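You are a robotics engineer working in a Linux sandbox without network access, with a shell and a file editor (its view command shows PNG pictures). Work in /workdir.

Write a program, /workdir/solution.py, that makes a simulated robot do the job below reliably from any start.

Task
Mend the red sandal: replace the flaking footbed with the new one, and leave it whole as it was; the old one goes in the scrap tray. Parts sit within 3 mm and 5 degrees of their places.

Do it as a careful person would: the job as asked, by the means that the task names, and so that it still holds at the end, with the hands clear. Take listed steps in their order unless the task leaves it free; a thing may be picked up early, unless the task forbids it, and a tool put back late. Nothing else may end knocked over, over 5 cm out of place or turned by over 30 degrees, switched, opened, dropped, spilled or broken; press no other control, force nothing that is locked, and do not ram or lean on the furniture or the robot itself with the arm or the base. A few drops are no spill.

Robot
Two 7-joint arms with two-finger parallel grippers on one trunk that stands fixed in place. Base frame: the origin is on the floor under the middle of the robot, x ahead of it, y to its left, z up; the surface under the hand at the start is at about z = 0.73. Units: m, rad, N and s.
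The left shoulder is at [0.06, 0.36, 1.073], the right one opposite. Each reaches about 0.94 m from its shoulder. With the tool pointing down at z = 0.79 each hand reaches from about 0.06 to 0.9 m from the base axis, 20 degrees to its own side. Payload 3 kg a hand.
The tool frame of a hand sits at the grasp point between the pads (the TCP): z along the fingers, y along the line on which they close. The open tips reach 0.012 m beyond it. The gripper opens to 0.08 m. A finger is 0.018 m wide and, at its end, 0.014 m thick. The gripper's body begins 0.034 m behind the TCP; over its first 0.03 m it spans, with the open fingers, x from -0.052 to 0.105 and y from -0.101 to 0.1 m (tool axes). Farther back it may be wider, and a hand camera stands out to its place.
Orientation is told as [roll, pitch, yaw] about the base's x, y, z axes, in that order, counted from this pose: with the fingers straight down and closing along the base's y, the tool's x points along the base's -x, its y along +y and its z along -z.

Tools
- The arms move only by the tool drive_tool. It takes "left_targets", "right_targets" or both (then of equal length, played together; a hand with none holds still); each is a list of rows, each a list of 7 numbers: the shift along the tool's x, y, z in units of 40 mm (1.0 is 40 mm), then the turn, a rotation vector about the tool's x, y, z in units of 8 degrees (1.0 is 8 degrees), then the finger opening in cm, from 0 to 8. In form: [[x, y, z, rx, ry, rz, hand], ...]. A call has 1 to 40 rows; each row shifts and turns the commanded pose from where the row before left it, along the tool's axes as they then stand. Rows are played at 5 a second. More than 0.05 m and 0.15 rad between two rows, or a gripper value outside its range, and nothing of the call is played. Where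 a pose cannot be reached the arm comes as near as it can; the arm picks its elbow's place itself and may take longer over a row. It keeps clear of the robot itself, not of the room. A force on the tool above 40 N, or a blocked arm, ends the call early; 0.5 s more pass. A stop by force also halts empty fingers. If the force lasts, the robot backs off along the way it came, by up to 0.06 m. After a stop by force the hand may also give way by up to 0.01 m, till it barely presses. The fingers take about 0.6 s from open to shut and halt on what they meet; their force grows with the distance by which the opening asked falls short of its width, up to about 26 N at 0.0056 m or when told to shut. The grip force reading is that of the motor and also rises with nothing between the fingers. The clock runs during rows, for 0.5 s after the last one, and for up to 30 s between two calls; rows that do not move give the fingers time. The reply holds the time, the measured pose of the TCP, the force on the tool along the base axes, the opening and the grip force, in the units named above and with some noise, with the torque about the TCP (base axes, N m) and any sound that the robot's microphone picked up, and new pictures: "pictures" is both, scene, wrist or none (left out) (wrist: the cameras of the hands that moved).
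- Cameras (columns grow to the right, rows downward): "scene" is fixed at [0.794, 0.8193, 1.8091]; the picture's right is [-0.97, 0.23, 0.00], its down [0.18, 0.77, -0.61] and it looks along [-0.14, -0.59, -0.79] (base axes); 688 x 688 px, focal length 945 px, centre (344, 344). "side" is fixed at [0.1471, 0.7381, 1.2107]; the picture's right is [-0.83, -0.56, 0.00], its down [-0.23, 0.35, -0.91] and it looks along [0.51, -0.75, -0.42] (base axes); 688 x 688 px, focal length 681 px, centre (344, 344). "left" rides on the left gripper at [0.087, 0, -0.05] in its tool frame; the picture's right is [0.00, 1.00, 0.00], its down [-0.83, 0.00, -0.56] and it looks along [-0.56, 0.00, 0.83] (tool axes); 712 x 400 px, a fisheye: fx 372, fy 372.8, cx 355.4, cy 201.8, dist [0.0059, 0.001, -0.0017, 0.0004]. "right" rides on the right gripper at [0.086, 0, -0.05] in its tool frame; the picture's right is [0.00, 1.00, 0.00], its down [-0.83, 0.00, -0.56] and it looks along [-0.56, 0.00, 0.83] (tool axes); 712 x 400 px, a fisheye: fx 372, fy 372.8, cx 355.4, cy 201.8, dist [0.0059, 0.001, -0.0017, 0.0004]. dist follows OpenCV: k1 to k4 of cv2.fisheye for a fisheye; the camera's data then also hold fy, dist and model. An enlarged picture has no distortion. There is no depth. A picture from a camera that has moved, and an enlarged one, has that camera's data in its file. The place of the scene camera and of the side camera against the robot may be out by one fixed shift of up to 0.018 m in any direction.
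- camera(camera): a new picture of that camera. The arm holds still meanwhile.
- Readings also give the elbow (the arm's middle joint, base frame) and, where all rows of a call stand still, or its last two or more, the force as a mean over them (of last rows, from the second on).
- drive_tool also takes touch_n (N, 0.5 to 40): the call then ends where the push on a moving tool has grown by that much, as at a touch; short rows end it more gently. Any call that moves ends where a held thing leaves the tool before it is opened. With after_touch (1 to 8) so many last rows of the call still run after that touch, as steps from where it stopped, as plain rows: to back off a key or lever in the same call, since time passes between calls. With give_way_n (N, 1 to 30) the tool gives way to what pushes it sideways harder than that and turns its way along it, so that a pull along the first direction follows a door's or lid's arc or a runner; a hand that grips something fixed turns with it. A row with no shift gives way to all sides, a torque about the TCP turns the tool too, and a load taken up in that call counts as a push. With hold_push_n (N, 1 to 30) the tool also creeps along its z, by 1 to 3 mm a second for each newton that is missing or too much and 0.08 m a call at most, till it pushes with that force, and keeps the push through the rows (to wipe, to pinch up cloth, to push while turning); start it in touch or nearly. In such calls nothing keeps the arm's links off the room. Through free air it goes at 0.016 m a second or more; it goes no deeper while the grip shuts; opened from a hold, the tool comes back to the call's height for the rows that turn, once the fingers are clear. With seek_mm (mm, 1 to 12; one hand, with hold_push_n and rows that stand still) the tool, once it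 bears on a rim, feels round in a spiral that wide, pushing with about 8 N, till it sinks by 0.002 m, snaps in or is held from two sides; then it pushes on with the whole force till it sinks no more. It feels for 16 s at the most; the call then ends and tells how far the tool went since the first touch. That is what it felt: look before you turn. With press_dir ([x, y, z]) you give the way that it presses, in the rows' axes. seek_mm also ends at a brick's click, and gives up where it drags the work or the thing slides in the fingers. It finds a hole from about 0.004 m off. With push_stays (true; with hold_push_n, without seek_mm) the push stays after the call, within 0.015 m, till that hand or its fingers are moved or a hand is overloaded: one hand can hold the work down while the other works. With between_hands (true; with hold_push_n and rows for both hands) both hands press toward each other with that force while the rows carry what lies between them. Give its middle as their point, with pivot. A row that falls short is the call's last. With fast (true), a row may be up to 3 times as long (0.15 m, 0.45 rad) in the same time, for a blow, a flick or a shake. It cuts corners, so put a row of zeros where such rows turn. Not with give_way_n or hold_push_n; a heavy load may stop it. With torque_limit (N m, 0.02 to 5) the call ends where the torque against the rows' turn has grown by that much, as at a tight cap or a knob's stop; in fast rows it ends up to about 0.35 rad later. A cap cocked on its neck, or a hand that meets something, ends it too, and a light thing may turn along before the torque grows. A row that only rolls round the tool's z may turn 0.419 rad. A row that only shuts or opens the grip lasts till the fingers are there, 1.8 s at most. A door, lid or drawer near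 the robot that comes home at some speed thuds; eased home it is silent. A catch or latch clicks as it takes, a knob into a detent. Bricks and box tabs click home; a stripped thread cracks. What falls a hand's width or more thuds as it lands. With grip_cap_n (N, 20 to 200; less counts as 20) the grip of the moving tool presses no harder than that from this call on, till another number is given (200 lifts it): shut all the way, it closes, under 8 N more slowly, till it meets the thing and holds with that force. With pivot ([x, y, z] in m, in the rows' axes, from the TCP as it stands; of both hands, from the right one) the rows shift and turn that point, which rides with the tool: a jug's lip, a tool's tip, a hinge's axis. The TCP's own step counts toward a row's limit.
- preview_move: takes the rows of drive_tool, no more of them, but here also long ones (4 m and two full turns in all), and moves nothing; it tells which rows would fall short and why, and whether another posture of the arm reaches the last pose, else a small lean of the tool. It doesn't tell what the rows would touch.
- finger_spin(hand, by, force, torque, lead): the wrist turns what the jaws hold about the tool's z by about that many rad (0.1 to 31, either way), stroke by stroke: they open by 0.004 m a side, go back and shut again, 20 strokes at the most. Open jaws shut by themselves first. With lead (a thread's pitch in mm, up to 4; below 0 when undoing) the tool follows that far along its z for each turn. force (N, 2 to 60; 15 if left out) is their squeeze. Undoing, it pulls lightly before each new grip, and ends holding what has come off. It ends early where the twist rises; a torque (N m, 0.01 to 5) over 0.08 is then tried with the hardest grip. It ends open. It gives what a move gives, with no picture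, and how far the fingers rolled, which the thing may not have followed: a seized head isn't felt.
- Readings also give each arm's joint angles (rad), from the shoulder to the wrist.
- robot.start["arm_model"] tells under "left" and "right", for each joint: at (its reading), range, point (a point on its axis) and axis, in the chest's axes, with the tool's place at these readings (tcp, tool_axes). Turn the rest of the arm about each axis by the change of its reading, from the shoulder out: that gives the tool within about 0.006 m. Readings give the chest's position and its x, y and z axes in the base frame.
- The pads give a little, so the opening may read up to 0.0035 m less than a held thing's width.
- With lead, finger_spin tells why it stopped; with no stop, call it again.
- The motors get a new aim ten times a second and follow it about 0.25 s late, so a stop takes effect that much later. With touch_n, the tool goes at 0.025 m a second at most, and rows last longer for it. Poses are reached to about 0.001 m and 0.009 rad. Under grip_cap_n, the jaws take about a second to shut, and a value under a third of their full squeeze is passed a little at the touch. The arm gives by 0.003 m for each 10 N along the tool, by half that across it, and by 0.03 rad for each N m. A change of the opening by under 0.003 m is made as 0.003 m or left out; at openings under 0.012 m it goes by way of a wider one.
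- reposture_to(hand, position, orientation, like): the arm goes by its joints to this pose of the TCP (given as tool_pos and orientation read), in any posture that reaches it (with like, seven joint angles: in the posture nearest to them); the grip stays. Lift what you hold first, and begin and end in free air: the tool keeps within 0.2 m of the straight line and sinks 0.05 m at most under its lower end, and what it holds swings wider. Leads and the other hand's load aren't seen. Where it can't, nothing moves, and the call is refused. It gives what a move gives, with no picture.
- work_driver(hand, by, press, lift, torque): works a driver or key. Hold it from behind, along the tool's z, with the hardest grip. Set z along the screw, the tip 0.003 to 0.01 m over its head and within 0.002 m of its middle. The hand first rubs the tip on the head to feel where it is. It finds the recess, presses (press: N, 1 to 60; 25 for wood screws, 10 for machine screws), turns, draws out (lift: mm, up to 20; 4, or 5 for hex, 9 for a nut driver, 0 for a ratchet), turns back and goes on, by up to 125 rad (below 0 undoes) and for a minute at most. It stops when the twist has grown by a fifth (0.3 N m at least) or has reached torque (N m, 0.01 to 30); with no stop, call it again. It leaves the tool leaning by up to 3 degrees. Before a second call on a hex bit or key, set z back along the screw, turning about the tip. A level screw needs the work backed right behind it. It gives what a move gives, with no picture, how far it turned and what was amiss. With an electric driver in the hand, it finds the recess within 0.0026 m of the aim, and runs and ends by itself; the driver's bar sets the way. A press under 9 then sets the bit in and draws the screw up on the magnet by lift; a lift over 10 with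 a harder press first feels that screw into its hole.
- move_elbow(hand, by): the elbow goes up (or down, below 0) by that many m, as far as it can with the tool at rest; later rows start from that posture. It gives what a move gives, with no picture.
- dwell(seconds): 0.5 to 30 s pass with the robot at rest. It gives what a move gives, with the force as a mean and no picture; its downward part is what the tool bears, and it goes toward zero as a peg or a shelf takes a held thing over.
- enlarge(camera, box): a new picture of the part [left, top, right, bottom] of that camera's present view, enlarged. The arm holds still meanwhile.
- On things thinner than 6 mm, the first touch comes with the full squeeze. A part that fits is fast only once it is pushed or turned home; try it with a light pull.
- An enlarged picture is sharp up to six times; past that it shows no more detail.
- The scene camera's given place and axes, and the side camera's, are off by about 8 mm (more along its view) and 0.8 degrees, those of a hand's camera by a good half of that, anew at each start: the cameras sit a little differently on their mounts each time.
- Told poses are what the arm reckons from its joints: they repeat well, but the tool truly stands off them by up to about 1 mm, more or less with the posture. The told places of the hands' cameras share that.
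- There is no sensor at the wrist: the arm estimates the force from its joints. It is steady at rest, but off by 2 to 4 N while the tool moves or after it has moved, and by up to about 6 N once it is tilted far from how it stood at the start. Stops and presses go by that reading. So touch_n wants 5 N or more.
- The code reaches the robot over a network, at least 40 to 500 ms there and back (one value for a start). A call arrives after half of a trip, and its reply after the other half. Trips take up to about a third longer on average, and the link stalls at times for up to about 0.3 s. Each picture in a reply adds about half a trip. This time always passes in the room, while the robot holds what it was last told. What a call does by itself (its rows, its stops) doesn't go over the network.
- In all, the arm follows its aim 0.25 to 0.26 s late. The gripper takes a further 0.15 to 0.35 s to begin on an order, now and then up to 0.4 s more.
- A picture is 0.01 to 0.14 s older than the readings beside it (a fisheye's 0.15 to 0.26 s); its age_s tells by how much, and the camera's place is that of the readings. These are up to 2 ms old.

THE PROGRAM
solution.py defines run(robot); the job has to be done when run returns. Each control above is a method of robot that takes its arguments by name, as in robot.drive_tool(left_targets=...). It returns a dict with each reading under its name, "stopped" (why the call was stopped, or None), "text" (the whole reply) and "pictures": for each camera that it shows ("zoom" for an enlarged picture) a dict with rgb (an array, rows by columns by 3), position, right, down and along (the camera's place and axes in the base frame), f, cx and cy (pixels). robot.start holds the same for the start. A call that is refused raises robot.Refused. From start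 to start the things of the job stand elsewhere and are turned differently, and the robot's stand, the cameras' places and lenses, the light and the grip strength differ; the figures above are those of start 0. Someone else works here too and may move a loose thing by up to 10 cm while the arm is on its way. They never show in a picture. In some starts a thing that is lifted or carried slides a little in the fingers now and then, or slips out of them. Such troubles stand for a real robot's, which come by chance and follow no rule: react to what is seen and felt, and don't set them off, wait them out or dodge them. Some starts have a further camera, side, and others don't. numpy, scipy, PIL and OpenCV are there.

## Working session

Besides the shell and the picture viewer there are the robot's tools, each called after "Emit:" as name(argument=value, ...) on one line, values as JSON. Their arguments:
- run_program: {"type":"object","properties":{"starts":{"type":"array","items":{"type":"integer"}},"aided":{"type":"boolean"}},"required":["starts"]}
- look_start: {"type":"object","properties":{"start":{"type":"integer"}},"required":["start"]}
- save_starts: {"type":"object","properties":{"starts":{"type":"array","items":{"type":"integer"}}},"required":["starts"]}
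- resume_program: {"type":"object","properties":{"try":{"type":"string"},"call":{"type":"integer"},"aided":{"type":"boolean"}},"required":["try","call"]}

Start 0 reads:
clock: 0.0
left_tool_pos: [0.5235, 0.3281, 1.0453]
left_orientation: [0.0, 0.0, 0.0]
left_ft_force: [0.0, 0.0, 0.0]
left_moment: [0.0, 0.0, 0.0]
left_finger_gap: 0.0799
left_gripper_force: 0.1
left_joint angles: [-0.005, -0.218, 0.072, 2.384, 0.017, 0.976, 0.056]
left_elbow: [0.0721, 0.3541, 1.3992]
right_tool_pos: [0.5436, -0.1784, 0.9821]
right_orientation: [0.0, 0.0, 0.0]
right_ft_force: [0.0, 0.0, 0.0]
right_moment: [0.0, 0.0, 0.0]
right_finger_gap: 0.0799
right_gripper_force: 0.1
right_joint angles: [0.272, 0.023, 0.087, 2.288, -0.002, 0.831, 0.361]
right_elbow: [0.1441, -0.329, 1.387]
chest position: [0.0, -0.0001, 1.0729]
chest axes: [[1.0, 0.0, 0.0], [0.0, 1.0, 0.0], [0.0, 0.0, 1.0]]
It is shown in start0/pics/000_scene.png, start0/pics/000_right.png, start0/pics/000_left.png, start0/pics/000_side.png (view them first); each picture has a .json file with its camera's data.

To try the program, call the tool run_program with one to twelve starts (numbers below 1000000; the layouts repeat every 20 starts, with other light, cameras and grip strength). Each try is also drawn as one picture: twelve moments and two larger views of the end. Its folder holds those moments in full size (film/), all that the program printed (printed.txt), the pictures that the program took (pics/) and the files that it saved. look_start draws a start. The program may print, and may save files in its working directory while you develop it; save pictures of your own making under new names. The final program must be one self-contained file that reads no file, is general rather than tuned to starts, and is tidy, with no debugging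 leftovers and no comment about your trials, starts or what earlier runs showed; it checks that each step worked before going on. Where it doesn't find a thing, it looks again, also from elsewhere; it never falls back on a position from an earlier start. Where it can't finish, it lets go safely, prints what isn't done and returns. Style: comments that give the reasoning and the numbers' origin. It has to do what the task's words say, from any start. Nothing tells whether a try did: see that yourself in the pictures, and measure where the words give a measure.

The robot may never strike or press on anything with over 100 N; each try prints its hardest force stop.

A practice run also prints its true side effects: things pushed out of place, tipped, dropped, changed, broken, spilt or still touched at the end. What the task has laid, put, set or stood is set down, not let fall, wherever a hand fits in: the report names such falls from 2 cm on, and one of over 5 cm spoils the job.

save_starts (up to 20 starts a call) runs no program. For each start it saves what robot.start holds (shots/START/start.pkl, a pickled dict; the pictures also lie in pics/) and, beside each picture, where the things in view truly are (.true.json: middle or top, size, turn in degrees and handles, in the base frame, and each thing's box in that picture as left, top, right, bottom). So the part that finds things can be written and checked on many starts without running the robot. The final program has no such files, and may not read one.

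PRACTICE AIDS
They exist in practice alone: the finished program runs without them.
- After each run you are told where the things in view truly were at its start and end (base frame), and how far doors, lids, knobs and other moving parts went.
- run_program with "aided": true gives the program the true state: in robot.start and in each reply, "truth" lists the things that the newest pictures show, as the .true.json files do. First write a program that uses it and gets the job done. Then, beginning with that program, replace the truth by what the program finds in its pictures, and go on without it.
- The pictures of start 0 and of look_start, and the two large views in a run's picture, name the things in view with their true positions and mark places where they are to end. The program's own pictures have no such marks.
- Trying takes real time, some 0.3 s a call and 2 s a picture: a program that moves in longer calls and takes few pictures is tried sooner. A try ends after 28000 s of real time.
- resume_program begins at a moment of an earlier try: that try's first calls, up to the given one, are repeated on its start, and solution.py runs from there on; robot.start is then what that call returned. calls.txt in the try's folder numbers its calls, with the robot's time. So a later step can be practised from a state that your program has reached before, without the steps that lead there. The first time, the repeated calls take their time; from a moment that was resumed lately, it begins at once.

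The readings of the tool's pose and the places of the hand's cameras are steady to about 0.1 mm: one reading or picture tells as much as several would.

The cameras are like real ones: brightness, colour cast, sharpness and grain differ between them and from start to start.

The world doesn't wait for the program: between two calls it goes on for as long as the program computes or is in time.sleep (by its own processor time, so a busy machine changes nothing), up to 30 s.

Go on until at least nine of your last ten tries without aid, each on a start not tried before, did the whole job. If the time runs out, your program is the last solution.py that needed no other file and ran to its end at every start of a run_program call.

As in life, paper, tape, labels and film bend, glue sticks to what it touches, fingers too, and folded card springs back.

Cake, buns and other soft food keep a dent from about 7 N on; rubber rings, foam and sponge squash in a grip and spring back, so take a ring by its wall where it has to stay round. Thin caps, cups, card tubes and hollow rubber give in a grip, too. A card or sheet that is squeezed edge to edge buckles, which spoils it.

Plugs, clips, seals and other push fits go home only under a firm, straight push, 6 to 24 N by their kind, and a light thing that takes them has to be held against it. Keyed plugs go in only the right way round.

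```bash
cd /workdir; ls -laR . | head -50; cat start0/pics/*.json; nproc; free -g; python3 -c "import cv2, numpy, scipy; print(cv2.__version__, numpy.__version__, scipy.__version__)"
```

```text
.:
total 16
drwxr-xr-x  4 agent agent 4096 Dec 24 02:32 .
drwxr-xr-x 22 root  root  4096 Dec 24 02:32 ..
drwxr-xr-x  2 agent agent 4096 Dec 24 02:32 pics
drwxr-xr-x  3 agent agent 4096 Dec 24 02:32 start0

./pics:
total 8
drwxr-xr-x 2 agent agent 4096 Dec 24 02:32 .
drwxr-xr-x 4 agent agent 4096 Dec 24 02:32 ..

./start0:
total 12
drwxr-xr-x 3 agent agent 4096 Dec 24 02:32 .
drwxr-xr-x 4 agent agent 4096 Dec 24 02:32 ..
drwxr-xr-x 2 agent agent 4096 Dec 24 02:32 pics

./start0/pics:
total 2236
drwxr-xr-x 2 agent agent   4096 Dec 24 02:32 .
drwxr-xr-x 3 agent agent   4096 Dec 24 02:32 ..
-rw-r--r-- 1 agent agent    271 Jan  1  1970 000_left.json
-rw-r--r-- 1 agent agent 407578 Jan  1  1970 000_left.png
-rw-r--r-- 1 agent agent    272 Jan  1  1970 000_right.json
-rw-r--r-- 1 agent agent 419445 Jan  1  1970 000_right.png
-rw-r--r-- 1 agent agent    197 Jan  1  1970 000_scene.json
-rw-r--r-- 1 agent agent 697403 Jan  1  1970 000_scene.png
-rw-r--r-- 1 agent agent    199 Jan  1  1970 000_side.json
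-rw-r--r-- 1 agent agent 732239 Jan  1  1970 000_side.png
{"position": [0.4373, 0.3295, 1.0948], "right": [-0.0015, 1.0, -0.0008], "down": [0.8275, 0.0017, 0.5615], "along": [0.5615, 0.0003, -0.8275], "f": 372.0, "cx": 355.4, "cy": 201.8, "fy": 372.8, "dist": [0.0059, 0.001, -0.0017, 0.0004], "model": "fisheye", "age_s": 0.168}{"position": [0.4572, -0.178, 1.0337], "right": [-0.0008, 1.0, -0.0009], "down": [0.8273, 0.0012, 0.5618], "along": [0.5618, -0.0002, -0.8273], "f": 372.0, "cx": 355.4, "cy": 201.8, "fy": 372.8, "dist": [0.0059, 0.001, -0.0017, 0.0004], "model": "fisheye", "age_s": 0.156}{"position": [0.794, 0.8193, 1.8091], "right": [-0.9727, 0.2322, 0.0], "down": [0.1839, 0.7703, -0.6106], "along": [-0.1418, -0.5939, -0.7919], "f": 945.1, "cx": 344.0, "cy": 344.0, "age_s": 0.048}{"position": [0.1471, 0.7381, 1.2107], "right": [-0.8295, -0.5585, 0.0], "down": [-0.2345, 0.3482, -0.9076], "along": [0.5069, -0.7529, -0.4198], "f": 680.6, "cx": 344.0, "cy": 344.0, "age_s": 0.048}2
               total        used        free      shared  buff/cache   available
Mem:               3           0           3           0           0           3
Swap:              0           0           0
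4.12.0 2.3.5 1.16.1
```

View /workdir/start0/pics/000_scene.png

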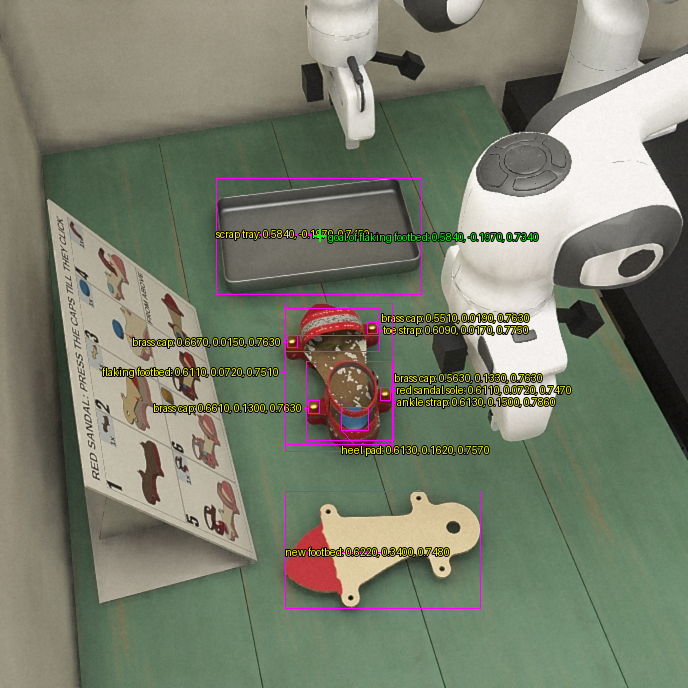

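View /workdir/start0/pics/000_right.png

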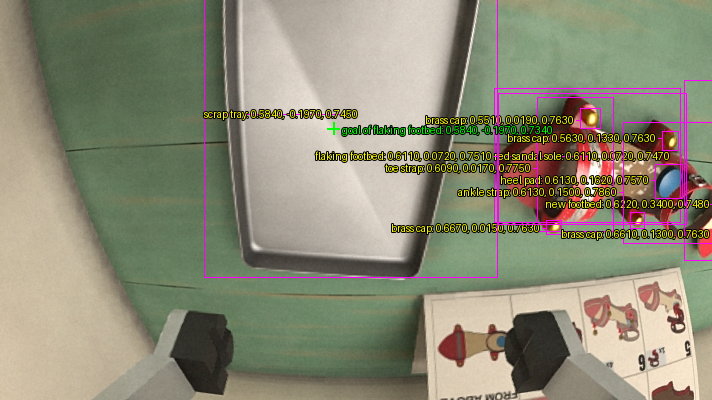

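View /workdir/start0/pics/000_left.png

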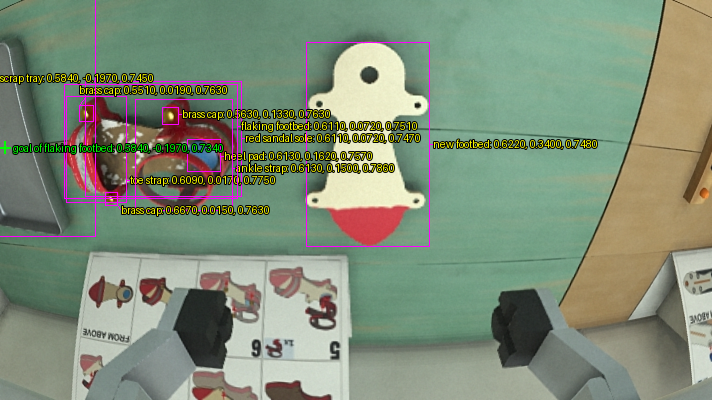

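View /workdir/start0/pics/000_side.png

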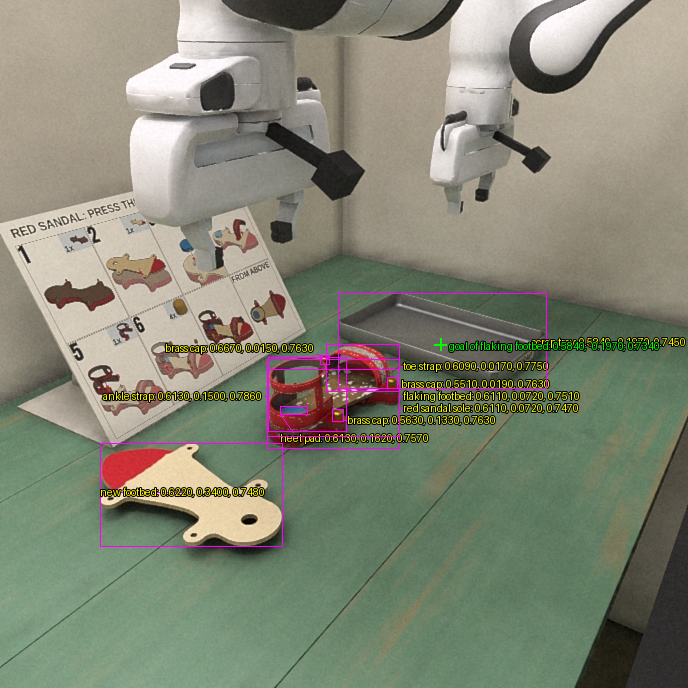

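Emit:
save_starts(starts=[0,1,2,3,4,5,6,7,8,9,10,11,12,13,14,15,16,17,18,19])

```text
shots/0: start.pkl, pics/000_scene.true.json, pics/000_right.true.json, pics/000_left.true.json, pics/000_side.true.json
shots/1: start.pkl, pics/000_scene.true.json, pics/000_right.true.json, pics/000_left.true.json, pics/000_side.true.json
shots/2: start.pkl, pics/000_scene.true.json, pics/000_right.true.json, pics/000_left.true.json, pics/000_side.true.json
shots/3: start.pkl, pics/000_scene.true.json, pics/000_right.true.json, pics/000_left.true.json, pics/000_side.true.json
shots/4: start.pkl, pics/000_scene.true.json, pics/000_right.true.json, pics/000_left.true.json, pics/000_side.true.json
shots/5: start.pkl, pics/000_scene.true.json, pics/000_right.true.json, pics/000_left.true.json, pics/000_side.true.json
shots/6: start.pkl, pics/000_scene.true.json, pics/000_right.true.json, pics/000_left.true.json, pics/000_side.true.json
shots/7: start.pkl, pics/000_scene.true.json, pics/000_right.true.json, pics/000_left.true.json, pics/000_side.true.json
shots/8: start.pkl, pics/000_scene.true.json, pics/000_right.true.json, pics/000_left.true.json, pics/000_side.true.json
shots/9: start.pkl, pics/000_scene.true.json, pics/000_right.true.json, pics/000_left.true.json, pics/000_side.true.json
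shots/10: start.pkl, pics/000_scene.true.json, pics/000_right.true.json, pics/000_left.true.json, pics/000_side.true.json
shots/11: start.pkl, pics/000_scene.true.json, pics/000_right.true.json, pics/000_left.true.json, pics/000_side.true.json
shots/12: start.pkl, pics/000_scene.true.json, pics/000_right.true.json, pics/000_left.true.json, pics/000_side.true.json
shots/13: start.pkl, pics/000_scene.true.json, pics/000_right.true.json, pics/000_left.true.json, pics/000_side.true.json
shots/14: start.pkl, pics/000_scene.true.json, pics/000_right.true.json, pics/000_left.true.json, pics/000_side.true.json
shots/15: start.pkl, pics/000_scene.true.json, pics/000_right.true.json, pics/000_left.true.json, pics/000_side.true.json
shots/16: start.pkl, pics/000_scene.true.json, pics/000_right.true.json, pics/000_left.true.json, pics/000_side.true.json
shots/17: start.pkl, pics/000_scene.true.json, pics/000_right.true.json, pics/000_left.true.json, pics/000_side.true.json
shots/18: start.pkl, pics/000_scene.true.json, pics/000_right.true.json, pics/000_left.true.json, pics/000_side.true.json
shots/19: start.pkl, pics/000_scene.true.json, pics/000_right.true.json, pics/000_left.true.json, pics/000_side.true.json
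```

```bash
cd /workdir; ls shots/0 shots/0/pics; cat shots/0/pics/000_scene.true.json; echo; python3 -c "
import pickle
s=pickle.load(open('shots/0/start.pkl','rb'))
for k,v in s.items():
    if k=='pictures':
        for c,p in v.items(): print(c,{a:(b if a!='rgb' else b.shape) for a,b in p.items()})
    else: print(k,repr(v))
"
```

```text
shots/0:
pics
start.pkl

shots/0/pics:
000_left.json
000_left.png
000_left.true.json
000_right.json
000_right.png
000_right.true.json
000_scene.json
000_scene.png
000_scene.true.json
000_side.json
000_side.png
000_side.true.json
{"time_s": 0.0, "things": [{"name": "red sandal sole", "centre": [0.611, 0.072, 0.747], "size": [0.245, 0.137, 0.034], "yaw": -92.0, "tilt": 0, "foot_top_z": [0.73, 0.764], "box": [285, 335, 392, 451]}, {"name": "new footbed", "centre": [0.622, 0.34, 0.748], "size": [0.245, 0.137, 0.005], "yaw": 0.0, "tilt": 0, "foot_top_z": [0.746, 0.751], "box": [285, 491, 480, 608]}, {"name": "heel pad", "centre": [0.613, 0.162, 0.757], "size": [0.036, 0.036, 0.015], "yaw": -92.0, "tilt": 0, "foot_top_z": [0.749, 0.764], "box": [341, 407, 368, 430]}, {"name": "toe strap", "centre": [0.609, 0.017, 0.775], "size": [0.038, 0.137, 0.041], "yaw": -92.0, "tilt": 0, "foot_top_z": [0.754, 0.795], "box": [285, 308, 379, 351]}, {"name": "ankle strap", "centre": [0.613, 0.15, 0.786], "size": [0.085, 0.119, 0.064], "yaw": -92.0, "tilt": 0, "foot_top_z": [0.754, 0.818], "box": [306, 361, 393, 440]}, {"name": "brass cap", "centre": [0.551, 0.019, 0.763], "size": [0.014, 0.014, 0.012], "yaw": -92.0, "tilt": 0, "foot_top_z": [0.757, 0.769], "box": [367, 322, 377, 333]}, {"name": "brass cap", "centre": [0.667, 0.015, 0.763], "size": [0.014, 0.014, 0.012], "yaw": -92.0, "tilt": 0, "foot_top_z": [0.757, 0.769], "box": [287, 335, 297, 347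]}, {"name": "brass cap", "centre": [0.563, 0.133, 0.763], "size": [0.014, 0.014, 0.012], "yaw": -92.0, "tilt": 0, "foot_top_z": [0.757, 0.769], "box": [380, 387, 390, 400]}, {"name": "brass cap", "centre": [0.661, 0.13, 0.763], "size": [0.014, 0.014, 0.012], "yaw": -92.0, "tilt": 0, "foot_top_z": [0.757, 0.769], "box": [308, 400, 319, 413]}, {"name": "flaking footbed", "centre": [0.611, 0.072, 0.751], "size": [0.245, 0.137, 0.005], "yaw": -92.0, "tilt": 0, "foot_top_z": [0.749, 0.754], "box": [285, 303, 392, 444]}, {"name": "scrap tray", "top": [0.584, -0.197, 0.734], "size": [0.179, 0.294], "yaw": -95.0}, {"name": "scrap tray", "centre": [0.584, -0.197, 0.745], "size": [0.185, 0.3, 0.03], "yaw": -95.0, "tilt": 0, "foot_top_z": [0.73, 0.76], "box": [216, 178, 421, 294]}]}
stopped None
text 'clock: 0.0\nleft_tool_pos: [0.5235, 0.3281, 1.0453]\nleft_orientation: [0.0, 0.0, 0.0]\nleft_ft_force: [0.0, 0.0, 0.0]\nleft_moment: [0.0, 0.0, 0.0]\nleft_finger_gap: 0.0799\nleft_gripper_force: 0.1\nleft_joint angles: [-0.005, -0.218, 0.072, 2.384, 0.017, 0.976, 0.056]\nleft_elbow: [0.0721, 0.3541, 1.3992]\nright_tool_pos: [0.5436, -0.1784, 0.9821]\nright_orientation: [0.0, 0.0, 0.0]\nright_ft_force: [0.0, 0.0, 0.0]\nright_moment: [0.0, 0.0, 0.0]\nright_finger_gap: 0.0799\nright_gripper_force: 0.1\nright_joint angles: [0.272, 0.023, 0.087, 2.288, -0.002, 0.831, 0.361]\nright_elbow: [0.1441, -0.329, 1.387]\nchest position: [0.0, -0.0001, 1.0729]\nchest axes: [[1.0, 0.0, 0.0], [0.0, 1.0, 0.0], [0.0, 0.0, 1.0]]'
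clock 0.0
left_tool_pos [0.5235, 0.3281, 1.0453]
left_orientation [0.0, 0.0, 0.0]
left_ft_force [0.0, 0.0, 0.0]
left_moment [0.0, 0.0, 0.0]
left_finger_gap 0.0799
left_gripper_force 0.1
left_joint angles [-0.005, -0.218, 0.072, 2.384, 0.017, 0.976, 0.056]
left_elbow [0.0721, 0.3541, 1.3992]
right_tool_pos [0.5436, -0.1784, 0.9821]
right_orientation [0.0, 0.0, 0.0]
right_ft_force [0.0, 0.0, 0.0]
right_moment [0.0, 0.0, 0.0]
right_finger_gap 0.0799
right_gripper_force 0.1
right_joint angles [0.272, 0.023, 0.087, 2.288, -0.002, 0.831, 0.361]
right_elbow [0.1441, -0.329, 1.387]
chest position [0.0, -0.0001, 1.0729]
chest axes [[1.0, 0.0, 0.0], [0.0, 1.0, 0.0], [0.0, 0.0, 1.0]]
scene {'position': array([0.794 , 0.8193, 1.8091]), 'right': array([-0.9727,  0.2322,  0.    ]), 'down': array([ 0.1839,  0.7703, -0.6106]), 'along': array([-0.1418, -0.5939, -0.7919]), 'f': 945.1, 'cx': 344.0, 'cy': 344.0, 'age_s': 0.048, 'rgb': (688, 688, 3)}
right {'position': array([ 0.4572, -0.178 ,  1.0337]), 'right': array([-8.e-04,  1.e+00, -9.e-04]), 'down': array([0.8273, 0.0012, 0.5618]), 'along': array([ 5.618e-01, -2.000e-04, -8.273e-01]), 'f': 372.0, 'cx': 355.4, 'cy': 201.8, 'fy': 372.8, 'dist': array([ 0.0059,  0.001 , -0.0017,  0.0004]), 'model': 'fisheye', 'age_s': 0.156, 'rgb': (400, 712, 3)}
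left {'position': array([0.4373, 0.3295, 1.0948]), 'right': array([-1.5e-03,  1.0e+00, -8.0e-04]), 'down': array([0.8275, 0.0017, 0.5615]), 'along': array([ 5.615e-01,  3.000e-04, -8.275e-01]), 'f': 372.0, 'cx': 355.4, 'cy': 201.8, 'fy': 372.8, 'dist': array([ 0.0059,  0.001 , -0.0017,  0.0004]), 'model': 'fisheye', 'age_s': 0.168, 'rgb': (400, 712, 3)}
side {'position': array([0.1471, 0.7381, 1.2107]), 'right': array([-0.8295, -0.5585,  0.    ]), 'down': array([-0.2345,  0.3482, -0.9076]), 'along': array([ 0.5069, -0.7529, -0.4198]), 'f': 680.6, 'cx': 344.0, 'cy': 344.0, 'age_s': 0.048, 'rgb': (688, 688, 3)}
arm_model {'left': {'at': [-0.00541, -0.21834, 0.07173, 2.38395, 0.01833, 0.97564, 0.05515], 'range': [[-2.86234, 2.86234], [-1.72788, 1.72788], [-2.86234, 2.86234], [0.10472, 3.03687], [-2.86234, 2.86234], [-0.57596, 3.12414], [-3.64774, 2.07694]], 'point': [[0.06, 0.36, 0.0], [0.06, 0.36, 0.0], [-0.0084, 0.3596, 0.3085], [0.0719, 0.3541, 0.3263], [0.4355, 0.3329, 0.1793], [0.4355, 0.3329, 0.1793], [0.5234, 0.3281, 0.0723]], 'axis': [[0.0, 0.0, -1.0], [-0.0054, 1.0, 0.0], [0.2166, 0.0012, -0.9763], [0.0646, 0.9978, 0.0155], [-0.8268, 0.0448, 0.5607], [0.0544, 0.9985, 0.0004], [0.0001, -0.0004, 1.0]], 'slides': [False, False, False, False, False, False, False], 'tcp': [0.5234, 0.3282, -0.0277], 'tool_axes': [[-1.0, -0.0007, 0.0001], [-0.0007, 1.0, 0.0004], [-0.0001, 0.0004, -1.0]]}, 'right': {'at': [0.27227, 0.02199, 0.08727, 2.28865, -0.00262, 0.83078, 0.36128], 'range': [[-2.86234, 2.86234], [-1.72788, 1.72788], [-2.86234, 2.86234], [0.10472, 3.03687], [-2.86234, 2.86234], [-0.57596, 3.12414], [-3.64774, 2.07694]], 'point': [[0.06, -0.36, 0.0], [0.06, -0.36, 0.0], [0.0667, -0.3581, 0.3159], [0.1439, -0.3291, 0.3141], [0.4613, -0.2094, 0.1162], [0.4613, -0.2094, 0.1162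], [0.5436, -0.1783, 0.0092]], 'axis': [[0.0, 0.0, 1.0], [-0.2689, 0.9632, 0.0], [0.0212, 0.0059, 0.9998], [-0.3519, 0.936, 0.0019], [0.6909, 0.2611, -0.6742], [-0.3535, 0.9354, 0.0], [0.0001, 0.0, -1.0]], 'slides': [False, False, False, False, False, False, False], 'tcp': [0.5436, -0.1783, -0.0908], 'tool_axes': [[-1.0, -0.0001, -0.0001], [-0.0001, 1.0, 0.0], [0.0001, 0.0, -1.0]]}}
```

```bash
cd /workdir; python3 -c "
import json,pickle
for i in range(20):
    s=pickle.load(open(f'shots/{i}/start.pkl','rb'))
    print('START',i,list(s['pictures'].keys()), s['left_tool_pos'],s['right_tool_pos'],s['left_orientation'],s['right_orientation'],s['chest position'], s['chest axes'])
    print('   scene',s['pictures']['scene']['position'],s['pictures']['scene']['along'],s['pictures']['scene']['f'])
    seen=set()
    for c in s['pictures']:
      for t in json.load(open(f'shots/{i}/pics/000_{c}.true.json'))['things']:
        key=(t['name'],tuple(t.get('centre',t.get('top'))))
        if key in seen: continue
        seen.add(key)
        if 'centre' in t and t['name'] not in ('brass cap',): print('   ',t['name'],t['centre'],t['size'],t['yaw'],t['tilt'],t['foot_top_z'])
"
python3 -c "
from PIL import Image
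for k in range(5):
    im=Image.new('RGB',(688*2,688*2))
    for j in range(4):
        im.paste(Image.open(f'shots/{k*4+j}/pics/000_scene.png'),((j%2)*688,(j//2)*688))
    im.save(f'/tmp/m{k}.png')
"
```

```text
START 0 ['scene', 'right', 'left', 'side'] [0.5235, 0.3281, 1.0453] [0.5436, -0.1784, 0.9821] [0.0, 0.0, 0.0] [0.0, 0.0, 0.0] [0.0, -0.0001, 1.0729] [[1.0, 0.0, 0.0], [0.0, 1.0, 0.0], [0.0, 0.0, 1.0]]
   scene [0.794  0.8193 1.8091] [-0.1418 -0.5939 -0.7919] 945.1
    red sandal sole [0.611, 0.072, 0.747] [0.245, 0.137, 0.034] -92.0 0 [0.73, 0.764]
    new footbed [0.622, 0.34, 0.748] [0.245, 0.137, 0.005] 0.0 0 [0.746, 0.751]
    heel pad [0.613, 0.162, 0.757] [0.036, 0.036, 0.015] -92.0 0 [0.749, 0.764]
    toe strap [0.609, 0.017, 0.775] [0.038, 0.137, 0.041] -92.0 0 [0.754, 0.795]
    ankle strap [0.613, 0.15, 0.786] [0.085, 0.119, 0.064] -92.0 0 [0.754, 0.818]
    flaking footbed [0.611, 0.072, 0.751] [0.245, 0.137, 0.005] -92.0 0 [0.749, 0.754]
    scrap tray [0.584, -0.197, 0.745] [0.185, 0.3, 0.03] -95.0 0 [0.73, 0.76]
START 1 ['scene', 'right', 'left', 'side'] [0.5257, 0.1, 0.9892] [0.5068, -0.3816, 0.986] [0.0, -0.002, 0.0] [0.0, 0.0, 0.0] [0.0001, -0.0001, 1.0731] [[1.0, 0.0, 0.0], [0.0, 1.0, 0.0], [0.0, 0.0, 1.0]]
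   scene [0.589  0.5918 1.4207] [ 0.0312 -0.7464 -0.6647] 731.9
    red sandal sole [0.614, -0.073, 0.747] [0.245, 0.137, 0.034] -103.0 0 [0.73, 0.764]
    new footbed [0.672, 0.19, 0.748] [0.245, 0.137, 0.005] 0.0 0 [0.746, 0.751]
    heel pad [0.634, 0.015, 0.757] [0.036, 0.036, 0.015] -103.0 0 [0.749, 0.764]
    toe strap [0.602, -0.126, 0.775] [0.038, 0.137, 0.041] -103.0 0 [0.754, 0.795]
    ankle strap [0.631, 0.003, 0.786] [0.085, 0.119, 0.064] -103.0 0 [0.754, 0.818]
    flaking footbed [0.614, -0.073, 0.751] [0.245, 0.137, 0.005] -103.0 0 [0.749, 0.754]
    scrap tray [0.641, -0.385, 0.745] [0.185, 0.3, 0.03] -103.0 0 [0.73, 0.76]
START 2 ['scene', 'right', 'left', 'side'] [0.4702, 0.3159, 1.0119] [0.6107, -0.2139, 0.9789] [0.0, 0.0, -0.002] [0.0, 0.0, 0.0] [0.0002, -0.0002, 1.0729] [[1.0, 0.0, 0.0], [0.0, 1.0, 0.0], [0.0, 0.0, 1.0]]
   scene [0.4501 0.8022 1.3313] [ 0.1871 -0.7964 -0.5752] 829.3
    red sandal sole [0.614, 0.106, 0.747] [0.245, 0.137, 0.034] -121.0 0 [0.73, 0.764]
    new footbed [0.672, 0.34, 0.748] [0.245, 0.137, 0.005] 0.0 0 [0.746, 0.751]
    heel pad [0.661, 0.184, 0.757] [0.036, 0.036, 0.015] -121.0 0 [0.749, 0.764]
    toe strap [0.586, 0.059, 0.775] [0.038, 0.137, 0.041] -121.0 0 [0.754, 0.795]
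    ankle strap [0.654, 0.173, 0.786] [0.085, 0.119, 0.064] -121.0 0 [0.754, 0.818]
    flaking footbed [0.614, 0.106, 0.751] [0.245, 0.137, 0.005] -121.0 0 [0.749, 0.754]
    scrap tray [0.581, -0.23, 0.745] [0.185, 0.3, 0.03] -78.0 0 [0.73, 0.76]
    leaflet [0.909, 0.026, 0.863] [0.42, 0.193, 0.265] -94.0 0 [0.73, 0.995]
START 3 ['scene', 'right', 'left', 'side'] [0.5206, 0.3108, 1.0611] [0.5516, -0.1378, 0.9717] [0.0, 0.0, 0.002] [0.0, 0.0, 0.0] [0.0002, 0.0001, 1.0731] [[1.0, 0.0, 0.0], [0.0, 1.0, 0.0], [0.0, 0.0, 1.0]]
   scene [0.7891 0.5911 1.5528] [-0.1794 -0.5561 -0.8115] 652.1
    red sandal sole [0.671, 0.091, 0.747] [0.245, 0.137, 0.034] -90.0 0 [0.73, 0.764]
    new footbed [0.672, 0.34, 0.748] [0.245, 0.137, 0.005] 0.0 0 [0.746, 0.751]
    heel pad [0.671, 0.182, 0.757] [0.036, 0.036, 0.015] -90.0 0 [0.749, 0.764]
    toe strap [0.671, 0.037, 0.775] [0.038, 0.137, 0.041] -90.0 0 [0.754, 0.795]
    ankle strap [0.671, 0.169, 0.786] [0.085, 0.119, 0.064] -90.0 0 [0.754, 0.818]
    flaking footbed [0.671, 0.092, 0.751] [0.245, 0.137, 0.005] -90.0 0 [0.749, 0.754]
    scrap tray [0.665, -0.249, 0.745] [0.185, 0.3, 0.03] -79.0 0 [0.73, 0.76]
START 4 ['scene', 'right', 'left', 'side'] [0.6291, 0.1091, 1.0258] [0.4804, -0.2901, 1.0092] [0.0, 0.0, 0.0] [0.0, 0.005, -0.002] [-0.0001, 0.0001, 1.073] [[1.0, 0.0, 0.0], [0.0, 1.0, 0.0], [0.0, 0.0, 1.0]]
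   scene [0.211  0.831  2.2309] [ 0.2227 -0.538  -0.813 ] 945.1
    red sandal sole [0.548, -0.086, 0.747] [0.245, 0.137, 0.034] -63.0 0 [0.73, 0.764]
    new footbed [0.622, 0.24, 0.748] [0.245, 0.137, 0.005] 0.0 0 [0.746, 0.751]
    heel pad [0.507, -0.006, 0.757] [0.036, 0.036, 0.015] -63.0 0 [0.749, 0.764]
    toe strap [0.573, -0.135, 0.775] [0.038, 0.137, 0.041] -63.0 0 [0.754, 0.795]
    ankle strap [0.513, -0.016, 0.786] [0.085, 0.119, 0.064] -63.0 0 [0.754, 0.818]
    flaking footbed [0.548, -0.086, 0.751] [0.245, 0.137, 0.005] -63.0 0 [0.749, 0.754]
    leaflet [0.87, 0.044, 0.863] [0.42, 0.193, 0.265] -89.0 0 [0.73, 0.995]
    scrap tray [0.673, -0.357, 0.745] [0.185, 0.3, 0.03] -87.0 0 [0.73, 0.76]
START 5 ['scene', 'right', 'left', 'side'] [0.5577, 0.19, 1.0675] [0.5353, -0.2648, 1.0611] [0.0, 0.0, 0.0] [0.0, 0.0, 0.0] [0.0001, 0.0, 1.073] [[1.0, 0.0, 0.0], [0.0, 1.0, 0.0], [0.0, 0.0, 1.0]]
   scene [ 0.4505 -0.2277  1.79  ] [ 0.3209  0.1804 -0.9298] 878.9
    red sandal sole [0.688, -0.039, 0.747] [0.245, 0.137, 0.034] -55.0 0 [0.73, 0.764]
    new footbed [0.822, 0.29, 0.748] [0.245, 0.137, 0.005] 0.0 0 [0.746, 0.751]
    heel pad [0.636, 0.035, 0.757] [0.036, 0.036, 0.015] -55.0 0 [0.749, 0.764]
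    toe strap [0.719, -0.084, 0.775] [0.038, 0.137, 0.041] -55.0 0 [0.754, 0.795]
    ankle strap [0.643, 0.025, 0.786] [0.085, 0.119, 0.064] -55.0 0 [0.754, 0.818]
    flaking footbed [0.688, -0.039, 0.751] [0.245, 0.137, 0.005] -55.0 0 [0.749, 0.754]
    scrap tray [0.813, -0.316, 0.745] [0.185, 0.3, 0.03] -97.0 0 [0.73, 0.76]
START 6 ['scene', 'right', 'left', 'side'] [0.6458, 0.2607, 1.0293] [0.6134, -0.2384, 1.0161] [-0.002, -0.002, 0.0] [0.0, 0.0, 0.0] [-0.0001, 0.0003, 1.0729] [[1.0, 0.0, 0.0], [0.0, 1.0, 0.0], [0.0, 0.0, 1.0]]
   scene [0.0953 0.6708 1.3605] [ 0.5113 -0.6506 -0.5615] 688.6
    red sandal sole [0.502, 0.025, 0.747] [0.245, 0.137, 0.034] -95.0 0 [0.73, 0.764]
    new footbed [0.622, 0.34, 0.748] [0.245, 0.137, 0.005] 0.0 0 [0.746, 0.751]
    heel pad [0.51, 0.114, 0.757] [0.036, 0.036, 0.015] -95.0 0 [0.749, 0.764]
    toe strap [0.498, -0.03, 0.775] [0.038, 0.137, 0.041] -95.0 0 [0.754, 0.795]
    ankle strap [0.509, 0.102, 0.786] [0.085, 0.119, 0.064] -95.0 0 [0.754, 0.818]
    flaking footbed [0.502, 0.025, 0.751] [0.245, 0.137, 0.005] -95.0 0 [0.749, 0.754]
    scrap tray [0.613, -0.249, 0.745] [0.185, 0.3, 0.03] -101.0 0 [0.73, 0.76]
    leaflet [0.875, 0.112, 0.863] [0.42, 0.193, 0.265] -85.0 0 [0.73, 0.995]
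START 7 ['scene', 'right', 'left', 'side'] [0.4802, 0.068, 1.0111] [0.4739, -0.3059, 1.093] [0.0, -0.002, -0.002] [0.002, -0.003, -0.005] [0.0002, -0.0, 1.073] [[1.0, 0.0, 0.0], [0.0, 1.0, 0.0], [0.0, 0.0, 1.0]]
   scene [ 0.328  -0.1504  1.7677] [ 0.2317  0.0447 -0.9717] 888.2
    red sandal sole [0.545, -0.096, 0.747] [0.245, 0.137, 0.034] -127.0 0 [0.73, 0.764]
    new footbed [0.622, 0.19, 0.748] [0.245, 0.137, 0.005] 0.0 0 [0.746, 0.751]
    heel pad [0.599, -0.024, 0.757] [0.036, 0.036, 0.015] -127.0 0 [0.749, 0.764]
    toe strap [0.511, -0.14, 0.775] [0.038, 0.137, 0.041] -127.0 0 [0.754, 0.795]
    ankle strap [0.592, -0.034, 0.786] [0.085, 0.119, 0.064] -127.0 0 [0.754, 0.818]
    flaking footbed [0.545, -0.096, 0.751] [0.245, 0.137, 0.005] -127.0 0 [0.749, 0.754]
    scrap tray [0.564, -0.371, 0.745] [0.185, 0.3, 0.03] -86.0 0 [0.73, 0.76]
START 8 ['scene', 'right', 'left', 'side'] [0.4623, 0.2734, 0.9985] [0.408, -0.042, 1.0784] [0.0, 0.0, 0.0] [0.0, 0.0, 0.0] [0.0001, -0.0001, 1.0729] [[1.0, 0.0, 0.0], [0.0, 1.0, 0.0], [0.0, 0.0, 1.0]]
   scene [-0.0611  1.2571  1.9334] [ 0.3664 -0.6916 -0.6225] 945.1
    red sandal sole [0.443, 0.11, 0.747] [0.245, 0.137, 0.034] -47.0 0 [0.73, 0.764]
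    new footbed [0.622, 0.34, 0.748] [0.245, 0.137, 0.005] 0.0 0 [0.746, 0.751]
    heel pad [0.381, 0.175, 0.757] [0.036, 0.036, 0.015] -47.0 0 [0.749, 0.764]
    toe strap [0.481, 0.07, 0.775] [0.038, 0.137, 0.041] -47.0 0 [0.754, 0.795]
    ankle strap [0.39, 0.167, 0.786] [0.085, 0.119, 0.064] -47.0 0 [0.754, 0.818]
    flaking footbed [0.443, 0.11, 0.751] [0.245, 0.137, 0.005] -47.0 0 [0.749, 0.754]
    scrap tray [0.535, -0.226, 0.745] [0.185, 0.3, 0.03] -73.0 0 [0.73, 0.76]
START 9 ['scene', 'right', 'left', 'side'] [0.6639, 0.2035, 1.0328] [0.5818, -0.2453, 1.0652] [0.0, 0.0, 0.0] [0.0, 0.002, 0.0] [-0.0001, 0.0, 1.073] [[1.0, 0.0, 0.0], [0.0, 1.0, 0.0], [0.0, 0.0, 1.0]]
   scene [0.0467 0.6235 1.2319] [ 0.6275 -0.6703 -0.396 ] 747.9
    red sandal sole [0.554, 0.012, 0.747] [0.245, 0.137, 0.034] -55.0 0 [0.73, 0.764]
    new footbed [0.672, 0.24, 0.748] [0.245, 0.137, 0.005] 0.0 0 [0.746, 0.751]
    heel pad [0.502, 0.086, 0.757] [0.036, 0.036, 0.015] -55.0 0 [0.749, 0.764]
    toe strap [0.586, -0.032, 0.775] [0.038, 0.137, 0.041] -55.0 0 [0.754, 0.795]
    ankle strap [0.509, 0.076, 0.786] [0.085, 0.119, 0.064] -55.0 0 [0.754, 0.818]
    flaking footbed [0.554, 0.012, 0.751] [0.245, 0.137, 0.005] -55.0 0 [0.749, 0.754]
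    scrap tray [0.614, -0.335, 0.745] [0.185, 0.3, 0.03] -103.0 0 [0.73, 0.76]
    leaflet [0.931, 0.035, 0.863] [0.42, 0.193, 0.265] -92.0 0 [0.73, 0.995]
START 10 ['scene', 'right', 'left', 'side'] [0.5549, 0.2439, 1.051] [0.5122, -0.199, 1.0466] [0.0, 0.0, 0.0] [0.0, 0.0, 0.0] [-0.0001, -0.0002, 1.0731] [[1.0, 0.0, 0.0], [0.0, 1.0, 0.0], [0.0, 0.0, 1.0]]
   scene [ 0.3048 -0.1134  1.7536] [ 0.2778  0.2074 -0.938 ] 914.1
    red sandal sole [0.505, 0.047, 0.747] [0.245, 0.137, 0.034] -112.0 0 [0.73, 0.764]
    new footbed [0.622, 0.34, 0.748] [0.245, 0.137, 0.005] 0.0 0 [0.746, 0.751]
    heel pad [0.539, 0.13, 0.757] [0.036, 0.036, 0.015] -112.0 0 [0.749, 0.764]
    toe strap [0.485, -0.004, 0.775] [0.038, 0.137, 0.041] -112.0 0 [0.754, 0.795]
    ankle strap [0.534, 0.119, 0.786] [0.085, 0.119, 0.064] -112.0 0 [0.754, 0.818]
    flaking footbed [0.505, 0.047, 0.751] [0.245, 0.137, 0.005] -112.0 0 [0.749, 0.754]
    scrap tray [0.618, -0.223, 0.745] [0.185, 0.3, 0.03] -95.0 0 [0.73, 0.76]
    leaflet [0.878, 0.132, 0.863] [0.42, 0.193, 0.265] -90.0 0 [0.73, 0.995]
START 11 ['scene', 'right', 'left', 'side'] [0.6522, 0.2178, 1.0638] [0.5877, -0.3646, 1.0369] [0.001, 0.0, 0.0] [0.0, 0.0, 0.0] [-0.0, 0.0, 1.073] [[1.0, 0.0, 0.0], [0.0, 1.0, 0.0], [0.0, 0.0, 1.0]]
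   scene [0.4111 0.5715 1.6021] [ 0.1569 -0.5349 -0.8302] 843.5
    red sandal sole [0.474, -0.029, 0.747] [0.245, 0.137, 0.034] -140.0 0 [0.73, 0.764]
    new footbed [0.622, 0.29, 0.748] [0.245, 0.137, 0.005] 0.0 0 [0.746, 0.751]
    heel pad [0.543, 0.029, 0.757] [0.036, 0.036, 0.015] -140.0 0 [0.749, 0.764]
    toe strap [0.432, -0.064, 0.775] [0.038, 0.137, 0.041] -140.0 0 [0.754, 0.795]
    ankle strap [0.534, 0.022, 0.786] [0.085, 0.119, 0.064] -140.0 0 [0.754, 0.818]
    flaking footbed [0.474, -0.028, 0.751] [0.245, 0.137, 0.005] -140.0 0 [0.749, 0.754]
    scrap tray [0.58, -0.314, 0.745] [0.185, 0.3, 0.03] -89.0 0 [0.73, 0.76]
    leaflet [0.874, 0.085, 0.863] [0.42, 0.193, 0.265] -93.0 0 [0.73, 0.995]
START 12 ['scene', 'right', 'left', 'side'] [0.5487, 0.2053, 1.0608] [0.5667, -0.2728, 1.015] [0.0, -0.002, 0.0] [0.0, 0.001, 0.0] [0.0001, 0.0001, 1.0731] [[1.0, 0.0, 0.0], [0.0, 1.0, 0.0], [0.0, 0.0, 1.0]]
   scene [0.3531 0.6807 1.4105] [ 0.2463 -0.7183 -0.6507] 812.5
    red sandal sole [0.612, 0.008, 0.747] [0.245, 0.137, 0.034] -124.0 0 [0.73, 0.764]
    new footbed [0.622, 0.29, 0.748] [0.245, 0.137, 0.005] 0.0 0 [0.746, 0.751]
    heel pad [0.662, 0.083, 0.757] [0.036, 0.036, 0.015] -124.0 0 [0.749, 0.764]
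    toe strap [0.581, -0.038, 0.775] [0.038, 0.137, 0.041] -124.0 0 [0.754, 0.795]
    ankle strap [0.656, 0.073, 0.786] [0.085, 0.119, 0.064] -124.0 0 [0.754, 0.818]
    flaking footbed [0.612, 0.008, 0.751] [0.245, 0.137, 0.005] -124.0 0 [0.749, 0.754]
    scrap tray [0.585, -0.301, 0.745] [0.185, 0.3, 0.03] -105.0 0 [0.73, 0.76]
    leaflet [0.88, 0.05, 0.863] [0.42, 0.193, 0.265] -89.0 0 [0.73, 0.995]
START 13 ['scene', 'right', 'left', 'side'] [0.6176, 0.2361, 1.0538] [0.492, -0.1617, 1.0159] [0.0, 0.0, 0.0] [0.0, -0.002, 0.002] [0.0, -0.0, 1.073] [[1.0, 0.0, 0.0], [0.0, 1.0, 0.0], [0.0, 0.0, 1.0]]
   scene [0.1678 0.5833 1.3758] [ 0.5294 -0.6254 -0.5733] 654.8
    red sandal sole [0.667, 0.031, 0.747] [0.245, 0.137, 0.034] -61.0 0 [0.73, 0.764]
    new footbed [0.722, 0.29, 0.748] [0.245, 0.137, 0.005] 0.0 0 [0.746, 0.751]
    heel pad [0.623, 0.109, 0.757] [0.036, 0.036, 0.015] -61.0 0 [0.749, 0.764]
    toe strap [0.693, -0.017, 0.775] [0.038, 0.137, 0.041] -61.0 0 [0.754, 0.795]
    ankle strap [0.629, 0.099, 0.786] [0.085, 0.119, 0.064] -61.0 0 [0.754, 0.818]
    flaking footbed [0.666, 0.031, 0.751] [0.245, 0.137, 0.005] -61.0 0 [0.749, 0.754]
    scrap tray [0.644, -0.256, 0.745] [0.185, 0.3, 0.03] -99.0 0 [0.73, 0.76]
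    leaflet [0.968, 0.147, 0.863] [0.42, 0.193, 0.265] -88.0 0 [0.73, 0.995]
START 14 ['scene', 'right', 'left', 'side'] [0.5245, 0.2326, 1.0598] [0.5756, -0.2325, 1.044] [0.0, 0.0, 0.0] [-0.002, 0.002, 0.0] [0.0001, 0.0, 1.0731] [[1.0, 0.0, 0.0], [0.0, 1.0, 0.0], [0.0, 0.0, 1.0]]
   scene [0.5323 0.915  1.7079] [ 0.1871 -0.7048 -0.6842] 945.1
    red sandal sole [0.728, 0.056, 0.747] [0.245, 0.137, 0.034] -141.0 0 [0.73, 0.764]
    new footbed [0.722, 0.29, 0.748] [0.245, 0.137, 0.005] 0.0 0 [0.746, 0.751]
    heel pad [0.798, 0.113, 0.757] [0.036, 0.036, 0.015] -141.0 0 [0.749, 0.764]
    toe strap [0.685, 0.022, 0.775] [0.038, 0.137, 0.041] -141.0 0 [0.754, 0.795]
    ankle strap [0.788, 0.105, 0.786] [0.085, 0.119, 0.064] -141.0 0 [0.754, 0.818]
    flaking footbed [0.728, 0.056, 0.751] [0.245, 0.137, 0.005] -141.0 0 [0.749, 0.754]
    scrap tray [0.668, -0.255, 0.745] [0.185, 0.3, 0.03] -71.0 0 [0.73, 0.76]
START 15 ['scene', 'right', 'left', 'side'] [0.5215, 0.2891, 1.0212] [0.5139, -0.1599, 1.0534] [0.0, 0.0, 0.0] [0.002, 0.0, -0.004] [-0.0001, -0.0002, 1.0729] [[1.0, 0.0, 0.0], [0.0, 1.0, 0.0], [0.0, 0.0, 1.0]]
   scene [0.6885 0.4933 1.6516] [-0.0206 -0.5001 -0.8657] 690.0
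    red sandal sole [0.593, 0.087, 0.747] [0.245, 0.137, 0.034] -160.0 0 [0.73, 0.764]
    new footbed [0.722, 0.29, 0.748] [0.245, 0.137, 0.005] 0.0 0 [0.746, 0.751]
    heel pad [0.678, 0.118, 0.757] [0.036, 0.036, 0.015] -160.0 0 [0.749, 0.764]
    toe strap [0.542, 0.068, 0.775] [0.038, 0.137, 0.041] -160.0 0 [0.754, 0.795]
    ankle strap [0.667, 0.114, 0.786] [0.085, 0.119, 0.064] -160.0 0 [0.754, 0.818]
    flaking footbed [0.594, 0.087, 0.751] [0.245, 0.137, 0.005] -160.0 0 [0.749, 0.754]
    scrap tray [0.668, -0.281, 0.745] [0.185, 0.3, 0.03] -76.0 0 [0.73, 0.76]
START 16 ['scene', 'right', 'left', 'side'] [0.5128, 0.1612, 0.9942] [0.5772, -0.3109, 1.043] [0.0, -0.001, 0.0] [-0.002, 0.0, 0.004] [0.0, -0.0001, 1.0728] [[1.0, 0.0, 0.0], [0.0, 1.0, 0.0], [0.0, 0.0, 1.0]]
   scene [0.1557 1.1455 1.8899] [ 0.328  -0.7133 -0.6194] 945.1
    red sandal sole [0.651, -0.013, 0.747] [0.245, 0.137, 0.034] -72.0 0 [0.73, 0.764]
    new footbed [0.722, 0.24, 0.748] [0.245, 0.137, 0.005] 0.0 0 [0.746, 0.751]
    heel pad [0.623, 0.073, 0.757] [0.036, 0.036, 0.015] -72.0 0 [0.749, 0.764]
    toe strap [0.668, -0.065, 0.775] [0.038, 0.137, 0.041] -72.0 0 [0.754, 0.795]
    ankle strap [0.627, 0.061, 0.786] [0.085, 0.119, 0.064] -72.0 0 [0.754, 0.818]
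    flaking footbed [0.651, -0.013, 0.751] [0.245, 0.137, 0.005] -72.0 0 [0.749, 0.754]
    scrap tray [0.732, -0.336, 0.745] [0.185, 0.3, 0.03] -91.0 0 [0.73, 0.76]
START 17 ['scene', 'right', 'left', 'side'] [0.5707, 0.2918, 1.0761] [0.6037, -0.2937, 1.0229] [0.0, 0.0, 0.0] [0.0, 0.0, 0.0] [-0.0001, 0.0001, 1.073] [[1.0, 0.0, 0.0], [0.0, 1.0, 0.0], [0.0, 0.0, 1.0]]
   scene [0.7568 0.6376 1.4579] [-0.221  -0.657  -0.7207] 670.1
    red sandal sole [0.534, 0.04, 0.747] [0.245, 0.137, 0.034] -110.0 0 [0.73, 0.764]
    new footbed [0.622, 0.29, 0.748] [0.245, 0.137, 0.005] 0.0 0 [0.746, 0.751]
    heel pad [0.564, 0.124, 0.757] [0.036, 0.036, 0.015] -110.0 0 [0.749, 0.764]
    toe strap [0.515, -0.012, 0.775] [0.038, 0.137, 0.041] -110.0 0 [0.754, 0.795]
    ankle strap [0.56, 0.113, 0.786] [0.085, 0.119, 0.064] -110.0 0 [0.754, 0.818]
    flaking footbed [0.534, 0.04, 0.751] [0.245, 0.137, 0.005] -110.0 0 [0.749, 0.754]
    scrap tray [0.621, -0.309, 0.745] [0.185, 0.3, 0.03] -84.0 0 [0.73, 0.76]
START 18 ['scene', 'right', 'left', 'side'] [0.5214, 0.2929, 1.0327] [0.5807, -0.1755, 1.0799] [0.0, 0.002, 0.0] [0.0, 0.0, 0.0] [-0.0, 0.0001, 1.073] [[1.0, 0.0, 0.0], [0.0, 1.0, 0.0], [0.0, 0.0, 1.0]]
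   scene [ 0.3198 -0.1682  1.7839] [ 0.2176  0.2896 -0.9321] 932.3
    red sandal sole [0.529, 0.057, 0.747] [0.245, 0.137, 0.034] -67.0 0 [0.73, 0.764]
    new footbed [0.622, 0.34, 0.748] [0.245, 0.137, 0.005] 0.0 0 [0.746, 0.751]
    heel pad [0.493, 0.14, 0.757] [0.036, 0.036, 0.015] -67.0 0 [0.749, 0.764]
    toe strap [0.55, 0.006, 0.775] [0.038, 0.137, 0.041] -67.0 0 [0.754, 0.795]
    ankle strap [0.498, 0.128, 0.786] [0.085, 0.119, 0.064] -67.0 0 [0.754, 0.818]
    flaking footbed [0.528, 0.057, 0.751] [0.245, 0.137, 0.005] -67.0 0 [0.749, 0.754]
    scrap tray [0.593, -0.258, 0.745] [0.185, 0.3, 0.03] -110.0 0 [0.73, 0.76]
    leaflet [0.885, 0.129, 0.863] [0.42, 0.193, 0.265] -91.0 0 [0.73, 0.995]
START 19 ['scene', 'right', 'left', 'side'] [0.5264, 0.2427, 1.0749] [0.6774, -0.1373, 1.0522] [0.002, 0.0, -0.002] [0.0, 0.0, 0.0] [0.0001, -0.0001, 1.073] [[1.0, 0.0, 0.0], [0.0, 1.0, 0.0], [0.0, 0.0, 1.0]]
   scene [-1.0000e-03  9.5150e-01  1.6184e+00] [ 0.4214 -0.6748 -0.6058] 945.1
    red sandal sole [0.451, 0.081, 0.747] [0.245, 0.137, 0.034] -110.0 0 [0.73, 0.764]
    new footbed [0.622, 0.34, 0.748] [0.245, 0.137, 0.005] 0.0 0 [0.746, 0.751]
    heel pad [0.482, 0.165, 0.757] [0.036, 0.036, 0.015] -110.0 0 [0.749, 0.764]
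    toe strap [0.432, 0.029, 0.775] [0.038, 0.137, 0.041] -110.0 0 [0.754, 0.795]
    ankle strap [0.478, 0.154, 0.786] [0.085, 0.119, 0.064] -110.0 0 [0.754, 0.818]
    flaking footbed [0.451, 0.081, 0.751] [0.245, 0.137, 0.005] -110.0 0 [0.749, 0.754]
    scrap tray [0.617, -0.256, 0.745] [0.185, 0.3, 0.03] -92.0 0 [0.73, 0.76]
    leaflet [0.862, 0.083, 0.863] [0.42, 0.193, 0.265] -88.0 0 [0.73, 0.995]
```

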